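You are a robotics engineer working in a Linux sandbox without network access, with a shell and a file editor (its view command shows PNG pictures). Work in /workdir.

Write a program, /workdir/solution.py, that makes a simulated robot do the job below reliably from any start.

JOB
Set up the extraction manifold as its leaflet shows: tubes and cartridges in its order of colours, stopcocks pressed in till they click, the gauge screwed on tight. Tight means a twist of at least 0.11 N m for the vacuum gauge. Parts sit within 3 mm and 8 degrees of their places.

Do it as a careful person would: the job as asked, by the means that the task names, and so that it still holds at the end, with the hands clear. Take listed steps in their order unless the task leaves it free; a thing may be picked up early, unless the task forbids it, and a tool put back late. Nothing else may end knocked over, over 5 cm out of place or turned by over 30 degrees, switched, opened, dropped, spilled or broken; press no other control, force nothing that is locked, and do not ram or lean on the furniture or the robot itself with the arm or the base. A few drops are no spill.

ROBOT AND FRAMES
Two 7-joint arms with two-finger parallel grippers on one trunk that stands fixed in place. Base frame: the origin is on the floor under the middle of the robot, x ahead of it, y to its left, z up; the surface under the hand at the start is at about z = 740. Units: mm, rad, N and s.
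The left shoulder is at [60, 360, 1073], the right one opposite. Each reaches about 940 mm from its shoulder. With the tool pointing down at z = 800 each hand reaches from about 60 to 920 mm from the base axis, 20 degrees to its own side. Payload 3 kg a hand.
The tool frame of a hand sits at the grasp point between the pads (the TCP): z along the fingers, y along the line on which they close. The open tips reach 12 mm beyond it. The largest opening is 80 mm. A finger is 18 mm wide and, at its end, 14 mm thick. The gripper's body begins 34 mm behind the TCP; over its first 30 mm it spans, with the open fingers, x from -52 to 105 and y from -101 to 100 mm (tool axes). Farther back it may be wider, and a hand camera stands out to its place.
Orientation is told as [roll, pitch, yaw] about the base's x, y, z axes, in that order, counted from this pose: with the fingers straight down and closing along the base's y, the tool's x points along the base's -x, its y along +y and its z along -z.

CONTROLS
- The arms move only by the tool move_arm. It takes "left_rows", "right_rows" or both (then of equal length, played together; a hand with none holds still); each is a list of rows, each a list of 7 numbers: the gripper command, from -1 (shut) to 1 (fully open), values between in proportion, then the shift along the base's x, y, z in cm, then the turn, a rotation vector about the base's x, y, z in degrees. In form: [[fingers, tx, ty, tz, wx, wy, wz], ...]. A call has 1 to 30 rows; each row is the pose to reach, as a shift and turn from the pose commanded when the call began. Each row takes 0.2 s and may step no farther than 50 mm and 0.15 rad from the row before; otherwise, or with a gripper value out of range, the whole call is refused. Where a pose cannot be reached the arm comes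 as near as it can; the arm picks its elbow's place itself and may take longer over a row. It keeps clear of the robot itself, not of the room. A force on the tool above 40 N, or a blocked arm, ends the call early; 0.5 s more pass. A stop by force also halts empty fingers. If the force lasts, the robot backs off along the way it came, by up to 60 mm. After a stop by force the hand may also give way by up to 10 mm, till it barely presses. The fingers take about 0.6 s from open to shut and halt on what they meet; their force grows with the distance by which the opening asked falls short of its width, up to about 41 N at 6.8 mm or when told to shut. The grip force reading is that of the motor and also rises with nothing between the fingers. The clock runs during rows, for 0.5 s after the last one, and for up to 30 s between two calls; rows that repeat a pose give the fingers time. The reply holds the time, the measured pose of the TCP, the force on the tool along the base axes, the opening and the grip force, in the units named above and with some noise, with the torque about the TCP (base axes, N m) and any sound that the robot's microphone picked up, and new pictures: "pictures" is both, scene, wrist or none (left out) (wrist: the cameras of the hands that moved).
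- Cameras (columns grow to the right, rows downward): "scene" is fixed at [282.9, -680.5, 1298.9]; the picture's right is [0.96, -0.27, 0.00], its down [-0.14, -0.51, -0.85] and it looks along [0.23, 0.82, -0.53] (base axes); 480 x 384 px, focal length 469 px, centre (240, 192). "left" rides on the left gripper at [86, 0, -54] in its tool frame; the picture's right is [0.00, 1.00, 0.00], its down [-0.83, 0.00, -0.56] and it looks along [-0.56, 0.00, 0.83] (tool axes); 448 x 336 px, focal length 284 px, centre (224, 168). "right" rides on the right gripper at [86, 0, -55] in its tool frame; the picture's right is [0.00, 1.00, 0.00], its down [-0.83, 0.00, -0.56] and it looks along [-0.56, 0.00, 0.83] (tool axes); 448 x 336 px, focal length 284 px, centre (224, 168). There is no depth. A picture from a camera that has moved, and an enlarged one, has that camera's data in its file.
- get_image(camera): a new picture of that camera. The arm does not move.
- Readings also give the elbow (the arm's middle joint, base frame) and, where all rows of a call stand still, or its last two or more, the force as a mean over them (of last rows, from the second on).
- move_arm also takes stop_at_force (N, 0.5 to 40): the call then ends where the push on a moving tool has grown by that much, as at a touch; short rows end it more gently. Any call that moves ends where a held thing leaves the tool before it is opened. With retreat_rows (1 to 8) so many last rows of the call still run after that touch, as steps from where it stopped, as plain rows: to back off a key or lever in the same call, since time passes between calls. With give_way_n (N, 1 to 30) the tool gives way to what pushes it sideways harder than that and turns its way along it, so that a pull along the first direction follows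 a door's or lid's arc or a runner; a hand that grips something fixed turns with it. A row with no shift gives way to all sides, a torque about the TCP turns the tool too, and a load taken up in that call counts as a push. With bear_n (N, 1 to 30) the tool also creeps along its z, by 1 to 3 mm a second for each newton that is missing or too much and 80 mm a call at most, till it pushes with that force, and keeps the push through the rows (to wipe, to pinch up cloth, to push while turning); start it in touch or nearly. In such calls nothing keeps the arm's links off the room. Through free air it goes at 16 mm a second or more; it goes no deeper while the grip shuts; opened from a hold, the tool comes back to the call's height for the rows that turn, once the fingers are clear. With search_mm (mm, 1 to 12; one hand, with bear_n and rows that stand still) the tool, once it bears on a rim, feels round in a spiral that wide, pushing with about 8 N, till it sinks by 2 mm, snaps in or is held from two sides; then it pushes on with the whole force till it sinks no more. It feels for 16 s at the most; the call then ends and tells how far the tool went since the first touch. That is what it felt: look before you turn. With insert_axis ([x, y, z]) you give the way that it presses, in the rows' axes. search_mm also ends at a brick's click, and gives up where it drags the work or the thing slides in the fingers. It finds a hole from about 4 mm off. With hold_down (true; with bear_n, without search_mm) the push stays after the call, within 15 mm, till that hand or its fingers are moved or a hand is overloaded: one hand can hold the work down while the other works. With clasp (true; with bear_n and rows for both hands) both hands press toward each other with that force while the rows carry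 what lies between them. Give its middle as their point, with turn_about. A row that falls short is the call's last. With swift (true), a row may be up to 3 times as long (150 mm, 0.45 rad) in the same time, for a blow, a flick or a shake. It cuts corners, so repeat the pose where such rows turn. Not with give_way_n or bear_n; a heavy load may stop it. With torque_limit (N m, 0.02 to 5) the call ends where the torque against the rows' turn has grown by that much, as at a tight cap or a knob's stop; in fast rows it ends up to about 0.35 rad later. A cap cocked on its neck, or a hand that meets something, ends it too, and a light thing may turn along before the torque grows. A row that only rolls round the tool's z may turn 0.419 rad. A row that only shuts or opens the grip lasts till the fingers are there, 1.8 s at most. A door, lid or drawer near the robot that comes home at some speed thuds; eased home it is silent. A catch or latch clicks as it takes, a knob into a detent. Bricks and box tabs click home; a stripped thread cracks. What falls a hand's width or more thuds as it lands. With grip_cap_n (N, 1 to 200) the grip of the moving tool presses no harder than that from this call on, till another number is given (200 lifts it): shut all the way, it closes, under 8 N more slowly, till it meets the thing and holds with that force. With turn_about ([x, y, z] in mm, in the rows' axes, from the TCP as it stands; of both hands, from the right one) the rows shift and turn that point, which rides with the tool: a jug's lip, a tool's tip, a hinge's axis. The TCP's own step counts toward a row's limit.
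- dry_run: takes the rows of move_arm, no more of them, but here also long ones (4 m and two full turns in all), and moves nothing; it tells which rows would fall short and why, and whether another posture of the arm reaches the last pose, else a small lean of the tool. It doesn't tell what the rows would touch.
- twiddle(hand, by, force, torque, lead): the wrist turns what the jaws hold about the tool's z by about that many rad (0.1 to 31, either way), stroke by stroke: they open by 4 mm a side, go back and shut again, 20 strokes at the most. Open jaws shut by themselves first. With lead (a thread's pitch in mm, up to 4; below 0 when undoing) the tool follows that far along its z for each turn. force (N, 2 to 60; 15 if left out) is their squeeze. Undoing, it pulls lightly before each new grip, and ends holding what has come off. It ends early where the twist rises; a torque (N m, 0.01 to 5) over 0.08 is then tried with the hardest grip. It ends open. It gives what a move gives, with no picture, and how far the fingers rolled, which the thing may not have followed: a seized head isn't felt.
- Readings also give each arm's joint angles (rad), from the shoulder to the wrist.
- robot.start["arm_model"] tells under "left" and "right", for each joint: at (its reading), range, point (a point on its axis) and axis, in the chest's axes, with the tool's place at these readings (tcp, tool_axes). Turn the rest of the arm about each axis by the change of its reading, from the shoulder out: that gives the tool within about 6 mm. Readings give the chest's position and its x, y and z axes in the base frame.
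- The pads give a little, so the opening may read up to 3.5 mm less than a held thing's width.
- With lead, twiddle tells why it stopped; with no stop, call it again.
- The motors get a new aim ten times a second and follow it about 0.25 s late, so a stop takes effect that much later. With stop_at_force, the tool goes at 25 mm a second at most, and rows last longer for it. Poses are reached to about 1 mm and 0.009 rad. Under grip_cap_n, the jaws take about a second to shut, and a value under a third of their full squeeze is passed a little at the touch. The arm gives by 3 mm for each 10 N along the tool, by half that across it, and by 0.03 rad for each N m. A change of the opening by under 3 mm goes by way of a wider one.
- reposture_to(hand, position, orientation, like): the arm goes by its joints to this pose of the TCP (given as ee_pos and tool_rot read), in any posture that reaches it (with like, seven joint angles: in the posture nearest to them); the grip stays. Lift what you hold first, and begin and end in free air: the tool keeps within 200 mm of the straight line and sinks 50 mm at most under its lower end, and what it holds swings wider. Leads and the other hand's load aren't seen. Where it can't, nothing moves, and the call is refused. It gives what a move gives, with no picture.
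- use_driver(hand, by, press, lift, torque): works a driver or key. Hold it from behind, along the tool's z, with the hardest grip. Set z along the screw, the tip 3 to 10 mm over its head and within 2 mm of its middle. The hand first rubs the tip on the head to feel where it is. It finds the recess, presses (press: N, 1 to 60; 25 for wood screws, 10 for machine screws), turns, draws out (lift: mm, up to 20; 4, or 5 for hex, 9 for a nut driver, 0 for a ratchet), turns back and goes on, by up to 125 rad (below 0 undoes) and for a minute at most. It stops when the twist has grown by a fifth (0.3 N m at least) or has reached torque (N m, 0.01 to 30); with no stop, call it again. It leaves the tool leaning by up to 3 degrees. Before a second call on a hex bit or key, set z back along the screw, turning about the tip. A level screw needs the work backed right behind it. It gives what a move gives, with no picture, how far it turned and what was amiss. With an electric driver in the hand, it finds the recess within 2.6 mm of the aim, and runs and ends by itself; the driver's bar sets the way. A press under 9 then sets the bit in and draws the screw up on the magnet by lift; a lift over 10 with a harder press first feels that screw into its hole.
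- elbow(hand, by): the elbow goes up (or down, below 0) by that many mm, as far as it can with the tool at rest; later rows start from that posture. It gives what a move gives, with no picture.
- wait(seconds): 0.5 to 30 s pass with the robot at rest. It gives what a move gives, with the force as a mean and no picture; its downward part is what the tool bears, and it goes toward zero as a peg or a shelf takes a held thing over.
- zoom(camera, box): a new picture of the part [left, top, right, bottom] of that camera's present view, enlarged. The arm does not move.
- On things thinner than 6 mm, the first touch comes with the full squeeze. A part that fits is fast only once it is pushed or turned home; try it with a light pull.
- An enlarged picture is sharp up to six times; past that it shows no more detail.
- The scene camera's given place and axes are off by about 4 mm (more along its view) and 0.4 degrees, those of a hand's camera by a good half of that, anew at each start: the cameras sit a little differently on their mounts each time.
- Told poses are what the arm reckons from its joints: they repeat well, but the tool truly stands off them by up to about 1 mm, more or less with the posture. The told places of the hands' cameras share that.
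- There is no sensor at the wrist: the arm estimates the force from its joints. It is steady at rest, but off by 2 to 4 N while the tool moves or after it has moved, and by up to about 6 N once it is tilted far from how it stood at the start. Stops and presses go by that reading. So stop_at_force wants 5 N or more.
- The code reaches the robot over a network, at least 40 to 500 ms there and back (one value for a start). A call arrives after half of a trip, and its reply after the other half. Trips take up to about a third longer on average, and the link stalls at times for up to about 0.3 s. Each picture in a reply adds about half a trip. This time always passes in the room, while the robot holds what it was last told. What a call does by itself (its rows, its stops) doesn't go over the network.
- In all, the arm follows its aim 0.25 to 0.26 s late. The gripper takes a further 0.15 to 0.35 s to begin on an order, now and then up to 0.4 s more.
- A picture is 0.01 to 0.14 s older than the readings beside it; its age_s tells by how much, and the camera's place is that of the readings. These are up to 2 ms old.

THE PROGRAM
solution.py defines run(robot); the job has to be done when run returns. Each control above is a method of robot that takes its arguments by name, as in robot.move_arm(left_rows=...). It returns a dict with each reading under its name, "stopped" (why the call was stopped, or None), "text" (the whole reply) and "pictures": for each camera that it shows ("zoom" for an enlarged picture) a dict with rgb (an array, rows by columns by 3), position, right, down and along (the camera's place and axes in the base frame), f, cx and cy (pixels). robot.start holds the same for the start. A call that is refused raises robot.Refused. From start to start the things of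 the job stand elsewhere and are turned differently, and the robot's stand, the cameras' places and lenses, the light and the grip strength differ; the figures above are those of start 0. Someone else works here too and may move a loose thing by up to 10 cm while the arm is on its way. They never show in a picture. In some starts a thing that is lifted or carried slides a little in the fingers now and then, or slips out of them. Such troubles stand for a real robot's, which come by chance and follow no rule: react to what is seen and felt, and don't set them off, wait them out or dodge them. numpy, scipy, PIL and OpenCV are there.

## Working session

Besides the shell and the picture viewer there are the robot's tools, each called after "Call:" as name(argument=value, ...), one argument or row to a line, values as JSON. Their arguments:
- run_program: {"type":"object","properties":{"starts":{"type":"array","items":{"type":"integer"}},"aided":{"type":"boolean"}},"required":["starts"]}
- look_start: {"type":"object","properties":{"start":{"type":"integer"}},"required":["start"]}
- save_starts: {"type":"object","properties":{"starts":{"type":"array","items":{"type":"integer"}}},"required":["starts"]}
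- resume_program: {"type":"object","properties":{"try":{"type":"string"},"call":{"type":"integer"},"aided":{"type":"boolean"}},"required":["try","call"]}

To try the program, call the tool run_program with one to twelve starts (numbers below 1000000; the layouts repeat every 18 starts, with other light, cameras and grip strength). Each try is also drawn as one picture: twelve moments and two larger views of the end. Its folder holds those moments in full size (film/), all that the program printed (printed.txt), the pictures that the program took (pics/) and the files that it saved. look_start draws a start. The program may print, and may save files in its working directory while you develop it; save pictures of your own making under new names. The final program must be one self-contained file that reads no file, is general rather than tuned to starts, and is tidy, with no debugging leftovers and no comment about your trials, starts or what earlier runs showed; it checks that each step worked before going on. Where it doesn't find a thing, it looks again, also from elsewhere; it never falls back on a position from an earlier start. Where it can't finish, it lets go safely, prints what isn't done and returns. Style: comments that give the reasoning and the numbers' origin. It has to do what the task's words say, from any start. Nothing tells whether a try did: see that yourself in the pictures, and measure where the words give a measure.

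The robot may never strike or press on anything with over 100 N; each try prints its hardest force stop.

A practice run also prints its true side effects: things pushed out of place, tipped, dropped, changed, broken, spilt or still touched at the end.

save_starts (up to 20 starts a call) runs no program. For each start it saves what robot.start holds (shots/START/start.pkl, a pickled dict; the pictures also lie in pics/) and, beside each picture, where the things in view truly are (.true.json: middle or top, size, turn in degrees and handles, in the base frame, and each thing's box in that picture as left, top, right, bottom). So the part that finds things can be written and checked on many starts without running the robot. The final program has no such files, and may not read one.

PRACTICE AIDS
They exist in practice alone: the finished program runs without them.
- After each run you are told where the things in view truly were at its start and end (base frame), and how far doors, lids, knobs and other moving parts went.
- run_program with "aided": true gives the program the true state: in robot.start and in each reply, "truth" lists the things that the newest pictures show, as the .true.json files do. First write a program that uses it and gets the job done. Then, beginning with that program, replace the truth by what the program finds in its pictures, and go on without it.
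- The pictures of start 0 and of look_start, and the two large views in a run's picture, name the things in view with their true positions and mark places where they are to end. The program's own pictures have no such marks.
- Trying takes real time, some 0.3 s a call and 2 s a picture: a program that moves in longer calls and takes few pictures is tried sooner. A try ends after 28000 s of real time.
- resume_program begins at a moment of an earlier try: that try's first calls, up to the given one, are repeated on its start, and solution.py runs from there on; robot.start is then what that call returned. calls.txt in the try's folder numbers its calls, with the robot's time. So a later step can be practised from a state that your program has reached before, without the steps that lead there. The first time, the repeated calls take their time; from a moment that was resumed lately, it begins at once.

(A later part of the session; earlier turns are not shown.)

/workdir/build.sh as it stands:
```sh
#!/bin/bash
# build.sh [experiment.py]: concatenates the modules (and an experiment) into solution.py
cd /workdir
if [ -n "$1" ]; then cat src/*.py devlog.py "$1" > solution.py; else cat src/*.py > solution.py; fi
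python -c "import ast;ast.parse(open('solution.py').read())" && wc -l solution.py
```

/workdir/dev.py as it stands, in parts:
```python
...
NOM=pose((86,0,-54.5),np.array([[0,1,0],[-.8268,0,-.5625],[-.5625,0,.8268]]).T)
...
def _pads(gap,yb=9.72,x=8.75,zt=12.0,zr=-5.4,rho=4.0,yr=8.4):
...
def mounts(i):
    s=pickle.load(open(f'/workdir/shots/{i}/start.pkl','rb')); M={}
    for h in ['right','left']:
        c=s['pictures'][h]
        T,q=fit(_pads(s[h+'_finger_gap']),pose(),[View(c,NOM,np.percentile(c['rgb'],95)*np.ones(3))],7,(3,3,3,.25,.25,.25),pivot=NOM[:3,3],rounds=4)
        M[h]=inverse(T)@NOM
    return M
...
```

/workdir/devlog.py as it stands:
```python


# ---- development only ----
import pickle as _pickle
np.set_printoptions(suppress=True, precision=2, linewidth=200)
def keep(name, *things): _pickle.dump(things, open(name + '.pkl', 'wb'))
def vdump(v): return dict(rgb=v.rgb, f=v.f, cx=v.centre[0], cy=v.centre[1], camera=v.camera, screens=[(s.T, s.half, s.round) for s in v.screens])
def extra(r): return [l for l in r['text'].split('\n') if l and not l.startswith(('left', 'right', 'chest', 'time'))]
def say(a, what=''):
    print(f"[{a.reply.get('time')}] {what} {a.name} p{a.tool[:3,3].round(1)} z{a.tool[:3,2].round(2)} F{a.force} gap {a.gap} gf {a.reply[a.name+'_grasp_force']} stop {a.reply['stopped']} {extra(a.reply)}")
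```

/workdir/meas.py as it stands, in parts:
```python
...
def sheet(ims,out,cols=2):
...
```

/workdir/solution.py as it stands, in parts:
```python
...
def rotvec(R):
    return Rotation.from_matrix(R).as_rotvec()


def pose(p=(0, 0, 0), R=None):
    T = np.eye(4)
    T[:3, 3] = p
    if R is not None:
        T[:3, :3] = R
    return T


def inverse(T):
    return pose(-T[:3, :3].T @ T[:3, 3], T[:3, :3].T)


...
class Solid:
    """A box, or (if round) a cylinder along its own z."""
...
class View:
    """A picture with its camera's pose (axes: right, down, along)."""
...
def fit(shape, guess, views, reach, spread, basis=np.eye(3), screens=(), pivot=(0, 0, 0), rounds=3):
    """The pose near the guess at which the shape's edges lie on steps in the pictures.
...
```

Call:
run_program(
  starts=[0,1,3,4,5,7,9,10,11,12,13,14],
  aided=true,
)

```text
start 0: the program ran to its end; ended at 21 s after 27 calls; force stops 0; side effects: none; picture: runs/010_start0/film.png
truly, at the start (base frame, mm): tube carrier middle [450.0, 308.0, 802.0], turned 93.0 degrees; manifold lid middle [585.0, 338.0, 767.0], turned -90.0 degrees; collection tube middle [610.0, -174.0, 796.0], turned -90.0 degrees; extraction cartridge middle [647.0, -186.0, 755.0], turned -176.0 degrees; collection tube middle [610.0, -90.0, 796.0], turned -90.0 degrees; extraction cartridge middle [575.0, -184.0, 755.0], turned 5.0 degrees; collection tube middle [610.0, -216.0, 796.0], turned -90.0 degrees; extraction cartridge middle [472.0, -153.0, 755.0], turned -14.0 degrees; collection tube middle [610.0, -132.0, 796.0], turned -90.0 degrees; extraction cartridge middle [626.0, -40.0, 755.0], turned -45.0 degrees; stopcock middle [396.0, 101.0, 752.0], turned 157.0 degrees; stopcock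 middle [323.0, -182.0, 746.0], turned 12.0 degrees; stopcock middle [340.0, 73.0, 750.0], turned -2.0 degrees; stopcock middle [483.0, -255.0, 753.0], turned 66.0 degrees; vacuum gauge middle [425.0, -8.0, 762.0], turned 60.0 degrees; manifold tank middle [550.0, 79.0, 812.0], turned -90.0 degrees
truly, at the end (base frame, mm): tube carrier middle [450.0, 308.0, 802.0], turned 93.0 degrees; manifold lid middle [585.0, 338.0, 767.0], turned -90.0 degrees; collection tube middle [610.0, -174.0, 796.0], turned -90.0 degrees; extraction cartridge middle [647.0, -186.0, 755.0], turned -176.0 degrees; collection tube middle [610.0, -90.0, 796.0], turned -90.0 degrees; extraction cartridge middle [575.0, -184.0, 755.0], turned 5.0 degrees; collection tube middle [610.0, -216.0, 796.0], turned -90.0 degrees; extraction cartridge middle [472.0, -153.0, 755.0], turned -14.0 degrees; collection tube middle [610.0, -132.0, 796.0], turned -90.0 degrees; extraction cartridge middle [626.0, -40.0, 755.0], turned -45.0 degrees; stopcock middle [396.0, 101.0, 752.0], turned 157.0 degrees; stopcock middle [323.0, -182.0, 746.0], turned 12.0 degrees; stopcock middle [340.0, 73.0, 750.0], turned -2.0 degrees; stopcock middle [483.0, -255.0, 753.0], turned 66.0 degrees; vacuum gauge middle [425.0, -8.0, 762.0], turned 60.0 degrees; manifold tank middle [550.0, 79.0, 812.0], turned -90.0 degrees

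start 1: the program ran to its end; ended at 22 s after 27 calls; force stops 0; side effects: none; picture: runs/010_start1/film.png
truly, at the start (base frame, mm): tube carrier middle [444.0, 354.0, 802.0], turned -131.0 degrees; manifold lid middle [585.0, 338.0, 767.0], turned -90.0 degrees; collection tube middle [610.0, -174.0, 796.0], turned -90.0 degrees; extraction cartridge middle [447.0, 200.0, 755.0], turned -80.0 degrees; collection tube middle [610.0, -90.0, 796.0], turned -90.0 degrees; extraction cartridge middle [470.0, -81.0, 755.0], turned 0.0 degrees; collection tube middle [610.0, -216.0, 796.0], turned -90.0 degrees; extraction cartridge middle [382.0, -171.0, 755.0], turned -155.0 degrees; collection tube middle [610.0, -132.0, 796.0], turned -90.0 degrees; extraction cartridge middle [499.0, -244.0, 757.0], turned 58.0 degrees; stopcock middle [330.0, 78.0, 746.0], turned -37.0 degrees; stopcock middle [705.0, -148.0, 746.0], turned -133.0 degrees; stopcock middle [332.0, -143.0, 746.0], turned -134.0 degrees; stopcock middle [415.0, 118.0, 752.0], turned 41.0 degrees; vacuum gauge middle [462.0, 26.0, 762.0], turned 132.0 degrees; manifold tank middle [550.0, 79.0, 812.0], turned -90.0 degrees
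truly, at the end (base frame, mm): tube carrier middle [444.0, 354.0, 802.0], turned -131.0 degrees; manifold lid middle [585.0, 338.0, 767.0], turned -90.0 degrees; collection tube middle [610.0, -174.0, 796.0], turned -90.0 degrees; extraction cartridge middle [447.0, 200.0, 755.0], turned -80.0 degrees; collection tube middle [610.0, -90.0, 796.0], turned -90.0 degrees; extraction cartridge middle [470.0, -81.0, 755.0], turned 0.0 degrees; collection tube middle [610.0, -216.0, 796.0], turned -90.0 degrees; extraction cartridge middle [382.0, -171.0, 755.0], turned -155.0 degrees; collection tube middle [610.0, -132.0, 796.0], turned -90.0 degrees; extraction cartridge middle [499.0, -244.0, 757.0], turned 58.0 degrees; stopcock middle [330.0, 78.0, 746.0], turned -37.0 degrees; stopcock middle [705.0, -148.0, 746.0], turned -133.0 degrees; stopcock middle [332.0, -143.0, 746.0], turned -134.0 degrees; stopcock middle [415.0, 118.0, 752.0], turned 41.0 degrees; vacuum gauge middle [462.0, 26.0, 762.0], turned 132.0 degrees; manifold tank middle [550.0, 79.0, 812.0], turned -90.0 degrees

start 3: the program ran to its end; ended at 30 s after 27 calls; force stops 0; side effects: none; picture: runs/010_start3/film.png
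truly, at the start (base frame, mm): tube carrier middle [345.0, 243.0, 802.0], turned 83.0 degrees; manifold lid middle [510.0, 297.0, 767.0], turned 165.0 degrees; collection tube middle [560.0, -224.0, 796.0], turned -90.0 degrees; extraction cartridge middle [515.0, -135.0, 755.0], turned -22.0 degrees; collection tube middle [560.0, -140.0, 796.0], turned -90.0 degrees; extraction cartridge middle [353.0, -329.0, 749.0], turned 83.0 degrees; collection tube middle [560.0, -266.0, 796.0], turned -90.0 degrees; extraction cartridge middle [247.0, -316.0, 747.0], turned -140.0 degrees; collection tube middle [560.0, -182.0, 796.0], turned -90.0 degrees; extraction cartridge middle [624.0, -356.0, 749.0], turned -176.0 degrees; stopcock middle [281.0, -29.0, 746.0], turned 155.0 degrees; stopcock middle [628.0, -286.0, 746.0], turned 6.0 degrees; stopcock middle [410.0, -322.0, 746.0], turned -3.0 degrees; stopcock middle [407.0, -271.0, 752.0], turned -15.0 degrees; vacuum gauge middle [356.0, 29.0, 762.0], turned 38.0 degrees; manifold tank middle [500.0, 29.0, 812.0], turned -90.0 degrees
truly, at the end (base frame, mm): tube carrier middle [345.0, 243.0, 802.0], turned 83.0 degrees; manifold lid middle [510.0, 297.0, 767.0], turned 165.0 degrees; collection tube middle [560.0, -224.0, 796.0], turned -90.0 degrees; extraction cartridge middle [515.0, -135.0, 755.0], turned -22.0 degrees; collection tube middle [560.0, -140.0, 796.0], turned -90.0 degrees; extraction cartridge middle [353.0, -329.0, 749.0], turned 83.0 degrees; collection tube middle [560.0, -266.0, 796.0], turned -90.0 degrees; extraction cartridge middle [247.0, -316.0, 747.0], turned -140.0 degrees; collection tube middle [560.0, -182.0, 796.0], turned -90.0 degrees; extraction cartridge middle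 [624.0, -356.0, 749.0], turned -176.0 degrees; stopcock middle [281.0, -29.0, 746.0], turned 155.0 degrees; stopcock middle [628.0, -286.0, 746.0], turned 6.0 degrees; stopcock middle [410.0, -322.0, 746.0], turned -3.0 degrees; stopcock middle [407.0, -271.0, 752.0], turned -15.0 degrees; vacuum gauge middle [356.0, 29.0, 762.0], turned 38.0 degrees; manifold tank middle [500.0, 29.0, 812.0], turned -90.0 degrees

start 4: the program ran to its end; ended at 30 s after 27 calls; force stops 0; side effects: none; picture: runs/010_start4/film.png
truly, at the start (base frame, mm): tube carrier middle [497.0, 355.0, 802.0], turned -86.0 degrees; manifold lid middle [685.0, 388.0, 767.0], turned -90.0 degrees; collection tube middle [710.0, -124.0, 796.0], turned -90.0 degrees; extraction cartridge middle [674.0, -100.0, 755.0], turned 176.0 degrees; collection tube middle [710.0, -40.0, 796.0], turned -90.0 degrees; extraction cartridge middle [740.0, 20.0, 756.0], turned 79.0 degrees; collection tube middle [710.0, -166.0, 796.0], turned -90.0 degrees; extraction cartridge middle [659.0, -172.0, 757.0], turned -178.0 degrees; collection tube middle [710.0, -82.0, 796.0], turned -90.0 degrees; extraction cartridge middle [500.0, 181.0, 755.0], turned -162.0 degrees; stopcock middle [430.0, -180.0, 746.0], turned 145.0 degrees; stopcock middle [656.0, -227.0, 746.0], turned -67.0 degrees; stopcock middle [561.0, 35.0, 752.0], turned -157.0 degrees; stopcock middle [582.0, -119.0, 752.0], turned -24.0 degrees; vacuum gauge middle [471.0, 53.0, 762.0], turned -158.0 degrees; manifold tank middle [650.0, 129.0, 812.0], turned -90.0 degrees
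truly, at the end (base frame, mm): manifold lid middle [685.0, 388.0, 767.0], turned -90.0 degrees; collection tube middle [710.0, -124.0, 796.0], turned -90.0 degrees; extraction cartridge middle [674.0, -100.0, 755.0], turned 176.0 degrees; collection tube middle [710.0, -40.0, 796.0], turned -90.0 degrees; extraction cartridge middle [740.0, 20.0, 756.0], turned 79.0 degrees; collection tube middle [710.0, -166.0, 796.0], turned -90.0 degrees; extraction cartridge middle [659.0, -172.0, 757.0], turned -178.0 degrees; collection tube middle [710.0, -82.0, 796.0], turned -90.0 degrees; extraction cartridge middle [500.0, 181.0, 755.0], turned -162.0 degrees; stopcock middle [430.0, -180.0, 746.0], turned 145.0 degrees; stopcock middle [656.0, -227.0, 746.0], turned -67.0 degrees; stopcock middle [561.0, 35.0, 752.0], turned -157.0 degrees; stopcock middle [582.0, -119.0, 752.0], turned -24.0 degrees; vacuum gauge middle [471.0, 53.0, 762.0], turned -158.0 degrees; manifold tank middle [650.0, 129.0, 812.0], turned -90.0 degrees; manifold kit tray middle [605.0, 150.0, 758.0], turned -90.0 degrees

start 5: the program ran to its end; ended at 27 s after 26 calls; force stops 0; side effects: none; picture: runs/010_start5/film.png
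truly, at the start (base frame, mm): tube carrier middle [410.0, 388.0, 802.0], turned -90.0 degrees; manifold lid middle [535.0, 388.0, 767.0], turned -90.0 degrees; collection tube middle [560.0, -124.0, 796.0], turned -90.0 degrees; extraction cartridge middle [321.0, -226.0, 753.0], turned -174.0 degrees; collection tube middle [560.0, -40.0, 796.0], turned -90.0 degrees; extraction cartridge middle [599.0, -222.0, 749.0], turned 105.0 degrees; collection tube middle [560.0, -166.0, 796.0], turned -90.0 degrees; extraction cartridge middle [342.0, 241.0, 755.0], turned 35.0 degrees; collection tube middle [560.0, -82.0, 796.0], turned -90.0 degrees; extraction cartridge middle [368.0, 6.0, 755.0], turned 81.0 degrees; stopcock middle [403.0, -238.0, 746.0], turned -18.0 degrees; stopcock middle [401.0, 160.0, 752.0], turned 5.0 degrees; stopcock middle [322.0, -105.0, 752.0], turned 158.0 degrees; vacuum gauge middle [310.0, 106.0, 762.0], turned -122.0 degrees; manifold tank middle [500.0, 129.0, 812.0], turned -90.0 degrees; manifold kit tray middle [455.0, 150.0, 758.0], turned -90.0 degrees
truly, at the end (base frame, mm): tube carrier middle [410.0, 388.0, 802.0], turned -90.0 degrees; manifold lid middle [535.0, 388.0, 767.0], turned -90.0 degrees; collection tube middle [560.0, -124.0, 796.0], turned -90.0 degrees; extraction cartridge middle [321.0, -226.0, 753.0], turned -174.0 degrees; collection tube middle [560.0, -40.0, 796.0], turned -90.0 degrees; extraction cartridge middle [599.0, -222.0, 749.0], turned 105.0 degrees; collection tube middle [560.0, -166.0, 796.0], turned -90.0 degrees; extraction cartridge middle [342.0, 241.0, 755.0], turned 35.0 degrees; collection tube middle [560.0, -82.0, 796.0], turned -90.0 degrees; extraction cartridge middle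 [368.0, 6.0, 755.0], turned 81.0 degrees; stopcock middle [403.0, -238.0, 746.0], turned -18.0 degrees; stopcock middle [401.0, 160.0, 752.0], turned 5.0 degrees; stopcock middle [322.0, -105.0, 752.0], turned 158.0 degrees; vacuum gauge middle [310.0, 106.0, 762.0], turned -122.0 degrees; manifold tank middle [500.0, 129.0, 812.0], turned -90.0 degrees; manifold kit tray middle [455.0, 150.0, 758.0], turned -90.0 degrees

start 7: the program ran to its end; ended at 21 s after 27 calls; force stops 0; side effects: none; picture: runs/010_start7/film.png
truly, at the start (base frame, mm): tube carrier middle [510.0, 388.0, 802.0], turned -90.0 degrees; manifold lid middle [635.0, 388.0, 767.0], turned -90.0 degrees; collection tube middle [660.0, -124.0, 796.0], turned -90.0 degrees; extraction cartridge middle [736.0, -187.0, 755.0], turned 64.0 degrees; collection tube middle [660.0, -40.0, 796.0], turned -90.0 degrees; extraction cartridge middle [452.0, 34.0, 755.0], turned 26.0 degrees; collection tube middle [660.0, -166.0, 796.0], turned -90.0 degrees; extraction cartridge middle [542.0, -188.0, 757.0], turned -97.0 degrees; collection tube middle [660.0, -82.0, 796.0], turned -90.0 degrees; extraction cartridge middle [518.0, -20.0, 755.0], turned -12.0 degrees; stopcock middle [701.0, -140.0, 753.0], turned 2.0 degrees; stopcock middle [404.0, 15.0, 754.0], turned -116.0 degrees; stopcock middle [411.0, -127.0, 752.0], turned -172.0 degrees; stopcock middle [760.0, -145.0, 746.0], turned -126.0 degrees; vacuum gauge middle [426.0, 347.0, 762.0], turned 51.0 degrees; manifold tank middle [600.0, 129.0, 812.0], turned -90.0 degrees
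truly, at the end (base frame, mm): tube carrier middle [510.0, 388.0, 802.0], turned -90.0 degrees; manifold lid middle [635.0, 388.0, 767.0], turned -90.0 degrees; collection tube middle [660.0, -124.0, 796.0], turned -90.0 degrees; extraction cartridge middle [736.0, -187.0, 755.0], turned 64.0 degrees; collection tube middle [660.0, -40.0, 796.0], turned -90.0 degrees; extraction cartridge middle [452.0, 34.0, 755.0], turned 26.0 degrees; collection tube middle [660.0, -166.0, 796.0], turned -90.0 degrees; extraction cartridge middle [542.0, -188.0, 757.0], turned -97.0 degrees; collection tube middle [660.0, -82.0, 796.0], turned -90.0 degrees; extraction cartridge middle [518.0, -20.0, 755.0], turned -12.0 degrees; stopcock middle [701.0, -140.0, 753.0], turned 2.0 degrees; stopcock middle [404.0, 15.0, 754.0], turned -116.0 degrees; stopcock middle [411.0, -127.0, 752.0], turned -172.0 degrees; stopcock middle [760.0, -145.0, 746.0], turned -126.0 degrees; vacuum gauge middle [426.0, 347.0, 762.0], turned 51.0 degrees; manifold tank middle [600.0, 129.0, 812.0], turned -90.0 degrees

start 9: the program ran to its end; ended at 29 s after 27 calls; force stops 0; side effects: none; picture: runs/010_start9/film.png
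truly, at the start (base frame, mm): tube carrier middle [399.0, 253.0, 802.0], turned -54.0 degrees; manifold lid middle [535.0, 238.0, 767.0], turned -90.0 degrees; collection tube middle [560.0, -274.0, 796.0], turned -90.0 degrees; extraction cartridge middle [316.0, -154.0, 757.0], turned 65.0 degrees; collection tube middle [560.0, -190.0, 796.0], turned -90.0 degrees; extraction cartridge middle [314.0, -41.0, 755.0], turned 16.0 degrees; collection tube middle [560.0, -316.0, 796.0], turned -90.0 degrees; extraction cartridge middle [371.0, -59.0, 755.0], turned 130.0 degrees; collection tube middle [560.0, -232.0, 796.0], turned -90.0 degrees; extraction cartridge middle [415.0, -5.0, 755.0], turned 100.0 degrees; stopcock middle [447.0, -400.0, 746.0], turned 115.0 degrees; stopcock middle [427.0, -110.0, 752.0], turned -92.0 degrees; stopcock middle [527.0, -247.0, 752.0], turned -20.0 degrees; stopcock middle [335.0, -364.0, 746.0], turned -76.0 degrees; vacuum gauge middle [410.0, 53.0, 762.0], turned 68.0 degrees; manifold tank middle [500.0, -21.0, 812.0], turned -90.0 degrees
truly, at the end (base frame, mm): tube carrier middle [399.0, 253.0, 802.0], turned -54.0 degrees; manifold lid middle [535.0, 238.0, 767.0], turned -90.0 degrees; collection tube middle [560.0, -274.0, 796.0], turned -90.0 degrees; extraction cartridge middle [316.0, -154.0, 757.0], turned 65.0 degrees; collection tube middle [560.0, -190.0, 796.0], turned -90.0 degrees; extraction cartridge middle [314.0, -41.0, 755.0], turned 16.0 degrees; collection tube middle [560.0, -316.0, 796.0], turned -90.0 degrees; extraction cartridge middle [371.0, -59.0, 755.0], turned 130.0 degrees; collection tube middle [560.0, -232.0, 796.0], turned -90.0 degrees; extraction cartridge middle [415.0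, -5.0, 755.0], turned 100.0 degrees; stopcock middle [447.0, -400.0, 746.0], turned 115.0 degrees; stopcock middle [427.0, -110.0, 752.0], turned -92.0 degrees; stopcock middle [527.0, -247.0, 752.0], turned -20.0 degrees; stopcock middle [335.0, -364.0, 746.0], turned -76.0 degrees; vacuum gauge middle [410.0, 53.0, 762.0], turned 68.0 degrees; manifold tank middle [500.0, -21.0, 812.0], turned -90.0 degrees

start 10: the program ran to its end; ended at 27 s after 27 calls; force stops 0; side effects: none; picture: runs/010_start10/film.png
truly, at the start (base frame, mm): tube carrier middle [560.0, 338.0, 802.0], turned -90.0 degrees; manifold lid middle [685.0, 338.0, 767.0], turned -90.0 degrees; collection tube middle [710.0, -174.0, 796.0], turned -90.0 degrees; extraction cartridge middle [460.0, -237.0, 757.0], turned -178.0 degrees; collection tube middle [710.0, -90.0, 796.0], turned -90.0 degrees; extraction cartridge middle [735.0, 98.0, 757.0], turned -107.0 degrees; collection tube middle [710.0, -216.0, 796.0], turned -90.0 degrees; extraction cartridge middle [725.0, -304.0, 749.0], turned 123.0 degrees; collection tube middle [710.0, -132.0, 796.0], turned -90.0 degrees; extraction cartridge middle [424.0, -94.0, 753.0], turned 97.0 degrees; stopcock middle [461.0, -49.0, 753.0], turned 175.0 degrees; stopcock middle [572.0, 193.0, 752.0], turned 100.0 degrees; stopcock middle [468.0, -5.0, 752.0], turned -23.0 degrees; stopcock middle [726.0, -264.0, 746.0], turned -26.0 degrees; vacuum gauge middle [432.0, 52.0, 756.0], turned 165.0 degrees; manifold tank middle [650.0, 79.0, 812.0], turned -90.0 degrees
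truly, at the end (base frame, mm): tube carrier middle [560.0, 338.0, 802.0], turned -90.0 degrees; manifold lid middle [685.0, 338.0, 767.0], turned -90.0 degrees; collection tube middle [710.0, -174.0, 796.0], turned -90.0 degrees; extraction cartridge middle [460.0, -237.0, 757.0], turned -178.0 degrees; collection tube middle [710.0, -90.0, 796.0], turned -90.0 degrees; extraction cartridge middle [735.0, 98.0, 757.0], turned -107.0 degrees; collection tube middle [710.0, -216.0, 796.0], turned -90.0 degrees; extraction cartridge middle [725.0, -304.0, 749.0], turned 123.0 degrees; collection tube middle [710.0, -132.0, 796.0], turned -90.0 degrees; extraction cartridge middle [424.0, -94.0, 753.0], turned 97.0 degrees; stopcock middle [461.0, -49.0, 753.0], turned 175.0 degrees; stopcock middle [572.0, 193.0, 752.0], turned 100.0 degrees; stopcock middle [468.0, -5.0, 752.0], turned -23.0 degrees; stopcock middle [726.0, -264.0, 746.0], turned -26.0 degrees; vacuum gauge middle [432.0, 52.0, 756.0], turned 165.0 degrees; manifold tank middle [650.0, 79.0, 812.0], turned -90.0 degrees

start 11: the program ran to its end; ended at 31 s after 26 calls; force stops 0; side effects: none; picture: runs/010_start11/film.png
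truly, at the start (base frame, mm): tube carrier middle [460.0, 338.0, 802.0], turned -90.0 degrees; manifold lid middle [585.0, 338.0, 767.0], turned -90.0 degrees; collection tube middle [610.0, -174.0, 796.0], turned -90.0 degrees; extraction cartridge middle [636.0, -44.0, 756.0], turned 61.0 degrees; collection tube middle [610.0, -90.0, 796.0], turned -90.0 degrees; extraction cartridge middle [729.0, -137.0, 749.0], turned 136.0 degrees; collection tube middle [610.0, -216.0, 796.0], turned -90.0 degrees; extraction cartridge middle [641.0, -270.0, 749.0], turned -79.0 degrees; collection tube middle [610.0, -132.0, 796.0], turned -90.0 degrees; extraction cartridge middle [448.0, -352.0, 749.0], turned 138.0 degrees; stopcock middle [373.0, -94.0, 752.0], turned 135.0 degrees; stopcock middle [335.0, -162.0, 748.0], turned -58.0 degrees; stopcock middle [456.0, 49.0, 752.0], turned -177.0 degrees; stopcock middle [316.0, 44.0, 746.0], turned 41.0 degrees; vacuum gauge middle [391.0, 124.0, 762.0], turned -31.0 degrees; extraction manifold leaflet middle [806.0, 176.0, 873.0], turned -92.0 degrees
truly, at the end (base frame, mm): tube carrier middle [460.0, 338.0, 802.0], turned -90.0 degrees; manifold lid middle [585.0, 338.0, 767.0], turned -90.0 degrees; collection tube middle [610.0, -174.0, 796.0], turned -90.0 degrees; extraction cartridge middle [636.0, -44.0, 756.0], turned 61.0 degrees; collection tube middle [610.0, -90.0, 796.0], turned -90.0 degrees; extraction cartridge middle [729.0, -137.0, 749.0], turned 136.0 degrees; collection tube middle [610.0, -216.0, 796.0], turned -90.0 degrees; extraction cartridge middle [641.0, -270.0, 749.0], turned -79.0 degrees; collection tube middle [610.0, -132.0, 796.0], turned -90.0 degrees; extraction cartridge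 middle [448.0, -352.0, 749.0], turned 138.0 degrees; stopcock middle [373.0, -94.0, 752.0], turned 135.0 degrees; stopcock middle [335.0, -162.0, 748.0], turned -58.0 degrees; stopcock middle [456.0, 49.0, 752.0], turned -177.0 degrees; stopcock middle [316.0, 44.0, 746.0], turned 41.0 degrees; vacuum gauge middle [391.0, 124.0, 762.0], turned -31.0 degrees; manifold tank middle [550.0, 79.0, 812.0], turned -90.0 degrees

start 12: the program ran to its end; ended at 24 s after 27 calls; force stops 0; side effects: none; picture: runs/010_start12/film.png
truly, at the start (base frame, mm): tube carrier middle [510.0, 238.0, 802.0], turned -90.0 degrees; manifold lid middle [635.0, 238.0, 767.0], turned -90.0 degrees; collection tube middle [660.0, -274.0, 796.0], turned -90.0 degrees; extraction cartridge middle [610.0, -147.0, 755.0], turned 116.0 degrees; collection tube middle [660.0, -190.0, 796.0], turned -92.0 degrees; extraction cartridge middle [454.0, -397.0, 749.0], turned -75.0 degrees; collection tube middle [660.0, -316.0, 796.0], turned -90.0 degrees; extraction cartridge middle [364.0, -101.0, 749.0], turned -112.0 degrees; collection tube middle [660.0, -232.0, 796.0], turned -90.0 degrees; extraction cartridge middle [555.0, -455.0, 749.0], turned 14.0 degrees; stopcock middle [681.0, -68.0, 752.0], turned -111.0 degrees; stopcock middle [510.0, -373.0, 746.0], turned 79.0 degrees; stopcock middle [377.0, -329.0, 746.0], turned 3.0 degrees; stopcock middle [420.0, -127.0, 752.0], turned 59.0 degrees; vacuum gauge middle [429.0, 170.0, 762.0], turned 127.0 degrees; manifold tank middle [600.0, -21.0, 812.0], turned -90.0 degrees
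truly, at the end (base frame, mm): tube carrier middle [510.0, 238.0, 802.0], turned -90.0 degrees; manifold lid middle [635.0, 238.0, 767.0], turned -90.0 degrees; collection tube middle [660.0, -274.0, 796.0], turned -90.0 degrees; extraction cartridge middle [610.0, -147.0, 755.0], turned 116.0 degrees; collection tube middle [660.0, -190.0, 796.0], turned -92.0 degrees; extraction cartridge middle [454.0, -397.0, 749.0], turned -75.0 degrees; collection tube middle [660.0, -316.0, 796.0], turned -90.0 degrees; extraction cartridge middle [364.0, -101.0, 749.0], turned -112.0 degrees; collection tube middle [660.0, -232.0, 796.0], turned -90.0 degrees; extraction cartridge middle [555.0, -455.0, 749.0], turned 14.0 degrees; stopcock middle [681.0, -68.0, 752.0], turned -111.0 degrees; stopcock middle [510.0, -373.0, 746.0], turned 79.0 degrees; stopcock middle [377.0, -329.0, 746.0], turned 3.0 degrees; stopcock middle [420.0, -127.0, 752.0], turned 59.0 degrees; vacuum gauge middle [429.0, 170.0, 762.0], turned 127.0 degrees; manifold tank middle [600.0, -21.0, 812.0], turned -90.0 degrees

start 13: the program ran to its end; ended at 26 s after 27 calls; force stops 0; side effects: none; picture: runs/010_start13/film.png
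truly, at the start (base frame, mm): tube carrier middle [629.0, 349.0, 802.0], turned 81.0 degrees; manifold lid middle [735.0, 338.0, 767.0], turned -90.0 degrees; collection tube middle [760.0, -174.0, 796.0], turned -90.0 degrees; extraction cartridge middle [593.0, -273.0, 753.0], turned -173.0 degrees; collection tube middle [760.0, -90.0, 796.0], turned -90.0 degrees; extraction cartridge middle [513.0, -161.0, 756.0], turned -91.0 degrees; collection tube middle [760.0, -216.0, 796.0], turned -90.0 degrees; extraction cartridge middle [518.0, -39.0, 757.0], turned 115.0 degrees; collection tube middle [760.0, -132.0, 796.0], turned -90.0 degrees; extraction cartridge middle [521.0, 10.0, 756.0], turned -57.0 degrees; stopcock middle [655.0, -283.0, 746.0], turned -148.0 degrees; stopcock middle [795.0, -13.0, 752.0], turned -78.0 degrees; stopcock middle [554.0, 112.0, 752.0], turned 100.0 degrees; stopcock middle [497.0, -104.0, 756.0], turned 111.0 degrees; vacuum gauge middle [516.0, -235.0, 762.0], turned -167.0 degrees; manifold tank middle [700.0, 79.0, 812.0], turned -90.0 degrees
truly, at the end (base frame, mm): tube carrier middle [629.0, 349.0, 802.0], turned 81.0 degrees; manifold lid middle [735.0, 338.0, 767.0], turned -90.0 degrees; collection tube middle [760.0, -174.0, 796.0], turned -90.0 degrees; extraction cartridge middle [593.0, -273.0, 753.0], turned -173.0 degrees; collection tube middle [760.0, -90.0, 796.0], turned -90.0 degrees; extraction cartridge middle [513.0, -161.0, 756.0], turned -91.0 degrees; collection tube middle [760.0, -216.0, 796.0], turned -90.0 degrees; extraction cartridge middle [518.0, -39.0, 757.0], turned 115.0 degrees; collection tube middle [760.0, -132.0, 796.0], turned -90.0 degrees; extraction cartridge middle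 [521.0, 10.0, 756.0], turned -57.0 degrees; stopcock middle [655.0, -283.0, 746.0], turned -148.0 degrees; stopcock middle [795.0, -13.0, 752.0], turned -78.0 degrees; stopcock middle [554.0, 112.0, 752.0], turned 100.0 degrees; stopcock middle [497.0, -104.0, 756.0], turned 111.0 degrees; vacuum gauge middle [516.0, -235.0, 762.0], turned -167.0 degrees; manifold tank middle [700.0, 79.0, 812.0], turned -90.0 degrees

start 14: the program ran to its end; ended at 31 s after 27 calls; force stops 0; side effects: none; picture: runs/010_start14/film.png
truly, at the start (base frame, mm): manifold lid middle [538.0, 321.0, 767.0], turned 93.0 degrees; collection tube middle [560.0, -174.0, 796.0], turned -90.0 degrees; extraction cartridge middle [303.0, -119.0, 758.0], turned 149.0 degrees; collection tube middle [560.0, -90.0, 796.0], turned -90.0 degrees; extraction cartridge middle [340.0, -311.0, 749.0], turned 62.0 degrees; collection tube middle [560.0, -216.0, 796.0], turned -90.0 degrees; extraction cartridge middle [520.0, -232.0, 757.0], turned -150.0 degrees; collection tube middle [560.0, -132.0, 796.0], turned -90.0 degrees; extraction cartridge middle [392.0, -264.0, 749.0], turned 82.0 degrees; stopcock middle [434.0, 129.0, 752.0], turned 84.0 degrees; stopcock middle [271.0, -37.0, 746.0], turned 65.0 degrees; stopcock middle [574.0, -22.0, 752.0], turned 19.0 degrees; stopcock middle [479.0, -287.0, 746.0], turned -12.0 degrees; vacuum gauge middle [411.0, 28.0, 762.0], turned 59.0 degrees; manifold tank middle [500.0, 79.0, 812.0], turned -90.0 degrees; extraction manifold leaflet middle [761.0, 23.0, 873.0], turned -91.0 degrees
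truly, at the end (base frame, mm): manifold lid middle [538.0, 321.0, 767.0], turned 93.0 degrees; collection tube middle [560.0, -174.0, 796.0], turned -90.0 degrees; extraction cartridge middle [303.0, -119.0, 758.0], turned 149.0 degrees; collection tube middle [560.0, -90.0, 796.0], turned -90.0 degrees; extraction cartridge middle [340.0, -311.0, 749.0], turned 62.0 degrees; collection tube middle [560.0, -216.0, 796.0], turned -90.0 degrees; extraction cartridge middle [520.0, -232.0, 757.0], turned -150.0 degrees; collection tube middle [560.0, -132.0, 796.0], turned -90.0 degrees; extraction cartridge middle [392.0, -264.0, 749.0], turned 82.0 degrees; stopcock middle [574.0, -22.0, 752.0], turned 19.0 degrees; stopcock middle [479.0, -287.0, 746.0], turned -12.0 degrees; manifold tank middle [500.0, 79.0, 812.0], turned -90.0 degrees; manifold kit tray middle [455.0, 100.0, 758.0], turned -90.0 degrees; extraction manifold leaflet middle [761.0, 23.0, 873.0], turned -91.0 degrees
```

Call:
run_program(
  starts=[15,16,17],
  aided=true,
)

```text
start 15: the program ran to its end; ended at 30 s after 26 calls; force stops 0; side effects: none; picture: runs/011_start15/film.png
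truly, at the start (base frame, mm): tube carrier middle [386.0, 449.0, 802.0], turned -45.0 degrees; manifold lid middle [535.0, 438.0, 767.0], turned -90.0 degrees; collection tube middle [560.0, -74.0, 796.0], turned -90.0 degrees; extraction cartridge middle [624.0, -206.0, 749.0], turned 52.0 degrees; collection tube middle [560.0, 10.0, 796.0], turned -90.0 degrees; extraction cartridge middle [464.0, -236.0, 749.0], turned -158.0 degrees; collection tube middle [560.0, -116.0, 796.0], turned -90.0 degrees; extraction cartridge middle [279.0, 33.0, 755.0], turned -65.0 degrees; collection tube middle [560.0, -32.0, 796.0], turned -90.0 degrees; extraction cartridge middle [348.0, -227.0, 749.0], turned -109.0 degrees; stopcock middle [363.0, 52.0, 752.0], turned 36.0 degrees; stopcock middle [321.0, 190.0, 752.0], turned -91.0 degrees; stopcock middle [572.0, -209.0, 746.0], turned 6.0 degrees; stopcock middle [599.0, -98.0, 752.0], turned -89.0 degrees; vacuum gauge middle [335.0, 316.0, 762.0], turned 13.0 degrees; manifold tank middle [500.0, 179.0, 812.0], turned -90.0 degrees
truly, at the end (base frame, mm): tube carrier middle [386.0, 449.0, 802.0], turned -45.0 degrees; manifold lid middle [535.0, 438.0, 767.0], turned -90.0 degrees; collection tube middle [560.0, -74.0, 796.0], turned -90.0 degrees; extraction cartridge middle [624.0, -206.0, 749.0], turned 52.0 degrees; collection tube middle [560.0, 10.0, 796.0], turned -90.0 degrees; extraction cartridge middle [464.0, -236.0, 749.0], turned -158.0 degrees; collection tube middle [560.0, -116.0, 796.0], turned -90.0 degrees; extraction cartridge middle [279.0, 33.0, 755.0], turned -65.0 degrees; collection tube middle [560.0, -32.0, 796.0], turned -90.0 degrees; extraction cartridge middle [348.0, -227.0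, 749.0], turned -109.0 degrees; stopcock middle [363.0, 52.0, 752.0], turned 36.0 degrees; stopcock middle [321.0, 190.0, 752.0], turned -91.0 degrees; stopcock middle [572.0, -209.0, 746.0], turned 6.0 degrees; stopcock middle [599.0, -98.0, 752.0], turned -89.0 degrees; vacuum gauge middle [335.0, 316.0, 762.0], turned 13.0 degrees; manifold tank middle [500.0, 179.0, 812.0], turned -90.0 degrees

start 16: the program ran to its end; ended at 22 s after 27 calls; force stops 0; side effects: none; picture: runs/011_start16/film.png
truly, at the start (base frame, mm): tube carrier middle [400.0, 211.0, 802.0], turned 88.0 degrees; manifold lid middle [535.0, 238.0, 767.0], turned -90.0 degrees; collection tube middle [560.0, -274.0, 796.0], turned -90.0 degrees; extraction cartridge middle [545.0, -425.0, 749.0], turned 90.0 degrees; collection tube middle [560.0, -190.0, 796.0], turned -90.0 degrees; extraction cartridge middle [419.0, -251.0, 755.0], turned -158.0 degrees; collection tube middle [560.0, -316.0, 796.0], turned -90.0 degrees; extraction cartridge middle [422.0, -369.0, 753.0], turned -148.0 degrees; collection tube middle [560.0, -232.0, 796.0], turned -90.0 degrees; extraction cartridge middle [592.0, -117.0, 756.0], turned 58.0 degrees; stopcock middle [382.0, 69.0, 752.0], turned 86.0 degrees; stopcock middle [500.0, -366.0, 747.0], turned 76.0 degrees; stopcock middle [526.0, -197.0, 752.0], turned 132.0 degrees; stopcock middle [351.0, -360.0, 749.0], turned 94.0 degrees; vacuum gauge middle [332.0, -25.0, 762.0], turned -178.0 degrees; manifold tank middle [500.0, -21.0, 812.0], turned -90.0 degrees
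truly, at the end (base frame, mm): tube carrier middle [400.0, 211.0, 802.0], turned 88.0 degrees; manifold lid middle [535.0, 238.0, 767.0], turned -90.0 degrees; collection tube middle [560.0, -274.0, 796.0], turned -90.0 degrees; extraction cartridge middle [545.0, -425.0, 749.0], turned 90.0 degrees; collection tube middle [560.0, -190.0, 796.0], turned -90.0 degrees; extraction cartridge middle [419.0, -251.0, 755.0], turned -158.0 degrees; collection tube middle [560.0, -316.0, 796.0], turned -90.0 degrees; extraction cartridge middle [422.0, -369.0, 753.0], turned -148.0 degrees; collection tube middle [560.0, -232.0, 796.0], turned -90.0 degrees; extraction cartridge middle [592.0, -117.0, 756.0], turned 58.0 degrees; stopcock middle [382.0, 69.0, 752.0], turned 86.0 degrees; stopcock middle [500.0, -366.0, 747.0], turned 76.0 degrees; stopcock middle [526.0, -197.0, 752.0], turned 132.0 degrees; stopcock middle [351.0, -360.0, 749.0], turned 94.0 degrees; vacuum gauge middle [332.0, -25.0, 762.0], turned -178.0 degrees; manifold tank middle [500.0, -21.0, 812.0], turned -90.0 degrees

start 17: the program ran to its end; ended at 28 s after 27 calls; force stops 0; side effects: none; picture: runs/011_start17/film.png
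truly, at the start (base frame, mm): tube carrier middle [396.0, 219.0, 802.0], turned 102.0 degrees; manifold lid middle [535.0, 238.0, 767.0], turned -90.0 degrees; collection tube middle [560.0, -274.0, 796.0], turned -90.0 degrees; extraction cartridge middle [397.0, -105.0, 755.0], turned -88.0 degrees; collection tube middle [560.0, -190.0, 796.0], turned -90.0 degrees; extraction cartridge middle [491.0, -439.0, 749.0], turned -41.0 degrees; collection tube middle [560.0, -316.0, 796.0], turned -90.0 degrees; extraction cartridge middle [573.0, 12.0, 755.0], turned -151.0 degrees; collection tube middle [560.0, -232.0, 796.0], turned -90.0 degrees; extraction cartridge middle [307.0, -166.0, 757.0], turned -81.0 degrees; stopcock middle [322.0, -389.0, 746.0], turned 174.0 degrees; stopcock middle [447.0, -459.0, 746.0], turned 109.0 degrees; stopcock middle [357.0, -7.0, 752.0], turned 15.0 degrees; stopcock middle [276.0, -314.0, 746.0], turned -40.0 degrees; vacuum gauge middle [408.0, 33.0, 762.0], turned 98.0 degrees; manifold tank middle [500.0, -21.0, 812.0], turned -90.0 degrees
truly, at the end (base frame, mm): tube carrier middle [396.0, 219.0, 802.0], turned 102.0 degrees; manifold lid middle [535.0, 238.0, 767.0], turned -90.0 degrees; collection tube middle [560.0, -274.0, 796.0], turned -90.0 degrees; extraction cartridge middle [397.0, -105.0, 755.0], turned -88.0 degrees; collection tube middle [560.0, -190.0, 796.0], turned -90.0 degrees; extraction cartridge middle [491.0, -439.0, 749.0], turned -41.0 degrees; collection tube middle [560.0, -316.0, 796.0], turned -90.0 degrees; extraction cartridge middle [573.0, 12.0, 755.0], turned -151.0 degrees; collection tube middle [560.0, -232.0, 796.0], turned -90.0 degrees; extraction cartridge middle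 [307.0, -166.0, 757.0], turned -81.0 degrees; stopcock middle [322.0, -389.0, 746.0], turned 174.0 degrees; stopcock middle [447.0, -459.0, 746.0], turned 109.0 degrees; stopcock middle [357.0, -7.0, 752.0], turned 15.0 degrees; stopcock middle [276.0, -314.0, 746.0], turned -40.0 degrees; vacuum gauge middle [408.0, 33.0, 762.0], turned 98.0 degrees; manifold tank middle [500.0, -21.0, 812.0], turned -90.0 degrees
```

```bash
cd /workdir; ls -la --time-style=full-iso runs/01*/log.pkl runs/01*/solution.py | awk '{print $7,$9}' | sort | cut -c1-8,19- | tr '\n' ' '
```

```text
17:56:49 runs/010_start3/solution.py 17:56:49 runs/010_start12/solution.py 17:56:53 runs/010_start11/solution.py 17:56:58 runs/010_start1/solution.py 17:57:18 runs/010_start0/solution.py 17:57:18 runs/010_start7/solution.py 17:57:28 runs/010_start13/solution.py 17:57:30 runs/010_start12/log.pkl 17:57:33 runs/010_start3/log.pkl 17:57:34 runs/010_start1/log.pkl 17:57:34 runs/010_start9/solution.py 17:57:36 runs/010_start11/log.pkl 17:57:49 runs/010_start5/solution.py 17:57:51 runs/010_start4/solution.py 17:57:51 runs/010_start7/log.pkl 17:57:52 runs/010_start0/log.pkl 17:57:56 runs/010_start10/solution.py 17:58:02 runs/010_start13/log.pkl 17:58:02 runs/010_start14/solution.py 17:58:13 runs/010_start9/log.pkl 17:58:23 runs/010_start5/log.pkl 17:58:26 runs/010_start4/log.pkl 17:58:29 runs/010_start10/log.pkl 17:58:37 runs/010_start14/log.pkl 17:59:11 runs/011_start17/solution.py 17:59:12 runs/011_start15/solution.py 17:59:13 runs/011_start16/solution.py 17:59:41 runs/011_start16/log.pkl 17:59:45 runs/011_start17/log.pkl 17:59:45 runs/011_start15/log.pkl 
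```

```bash
cd /workdir
cat >> dev.py <<'E'
def asview(d,M=None,white=(210,210,210)):
    cam=d['tool']@M[d['hand']] if M else d['camera']
    v=View(d,cam,white,[Solid(*s) for s in d['screens']]); v.hand=d.get('hand'); return v
def survey(i):
    f=[g for r in ('009','010','011') for g in glob.glob(f'/workdir/runs/{r}_start{i}/log.pkl')][0]
    log=pickle.load(open(f,'rb'))[0]; M={}
    for h in ['left','right']:
        d=log['views']['fing'+h]
        T,q=fit(_pads(d['gap']),pose(),[View(d,NOM,np.percentile(d['rgb'],95)*np.ones(3))],7,(3,3,3,.25,.25,.25),pivot=NOM[:3,3],rounds=4)
        M[h]=inverse(T)@NOM
    log['M']=M
    log['V']={n:asview(d,M) for n,d in log['views'].items()}
    log['things']=lambda n:[t for t in log['truth'].values() if n in t['name']]
    return log
E
cat > tmp/v1.py <<'E'
import sys; sys.path.insert(0,'/workdir')
from dev import *
ims=[]
for i in [8,10,3]:
    s=survey(i); ims+=[s['V'][n].rgb for n in ['overL','overR','A','B','leaf','fingleft']]
sheet(ims,'tmp/a.png',3)
for i in range(18):
    s=survey(i); M=mounts(i)
    print(i,*[(inverse(M[h])@s['M'][h])[:3,3].round(1) for h in M],*[np.degrees(rotvec((inverse(M[h])@s['M'][h])[:3,:3])).round(2) for h in M],[ (t['centre'],t['yaw']) for t in s['things']('leaflet')])
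E
python tmp/v1.py
```

```text
0 [-0.1 -0.1 -0.4] [ 0.1 -0.2 -0.5] [ 0.02  0.01 -0.04] [-0.02  0.01  0.02] []
1 [ 0.   0.1 -0.1] [ 0.1 -0.1 -0.2] [0.01 0.03 0.04] [-0.01  0.02  0.06] []
2 [-0.  -0.1 -0.5] [ 0.1 -0.2 -0.5] [0.02 0.03 0.01] [-0.01  0.    0.04] [([788.0, 107.0, 873.0], -91.0)]
3 [ 0.1 -0.1 -0.5] [ 0.  -0.2 -0.6] [0.03 0.01 0.03] [ 0.03 -0.01 -0.03] []
4 [-0.  -0.1 -0.3] [ 0.  -0.1 -0.3] [ 0.02  0.01 -0.05] [-0.01  0.01 -0.01] []
5 [ 0.  -0.1 -0.4] [-0.  -0.  -0.4] [ 0.03  0.   -0.03] [ 0.01  0.02 -0.05] []
6 [-0.  -0.  -0.3] [ 0.1 -0.1 -0.3] [0.02 0.03 0.02] [0.   0.01 0.06] []
7 [-0.  -0.1 -0.3] [ 0.  -0.1 -0.4] [0.02 0.02 0.04] [-0.02 -0.02  0.01] []
8 [ 0.  -0.1 -0.4] [ 0.  -0.1 -0.4] [0.02 0.02 0.01] [0.01 0.01 0.  ] []
9 [-0.1 -0.  -0.3] [-0.  -0.1 -0.3] [0.03 0.02 0.  ] [0.   0.03 0.04] []
10 [-0.1 -0.3 -0.6] [ 0.  -0.2 -0.6] [ 0.01  0.01 -0.1 ] [0.01 0.03 0.09] []
11 [ 0.  -0.1 -0.3] [ 0.  -0.1 -0.4] [ 0.02  0.01 -0.05] [ 0.   -0.02 -0.01] [([806.0, 176.0, 873.0], -92.0)]
12 [-0.1 -0.1 -0.4] [ 0.1 -0.2 -0.5] [0.02 0.03 0.04] [ 0.01 -0.04 -0.  ] []
13 [ 0.1 -0.1 -0.4] [ 0.  -0.1 -0.4] [ 0.02  0.01 -0.03] [0.01 0.04 0.08] []
14 [-0.1  0.  -0.2] [ 0.1 -0.  -0.2] [0.   0.06 0.08] [-0.   -0.03 -0.03] [([761.0, 23.0, 873.0], -91.0)]
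15 [-0.  -0.  -0.3] [ 0.1 -0.1 -0.3] [ 0.02 -0.04 -0.02] [ 0.02 -0.01  0.04] []
16 [-0.1 -0.  -0.3] [-0.  -0.1 -0.4] [0.02 0.03 0.04] [-0.01  0.02  0.01] []
17 [-0.  -0.1 -0.5] [ 0.  -0.1 -0.5] [0.02 0.01 0.  ] [0.01 0.02 0.05] [([745.0, -87.0, 873.0], -87.0)]
```

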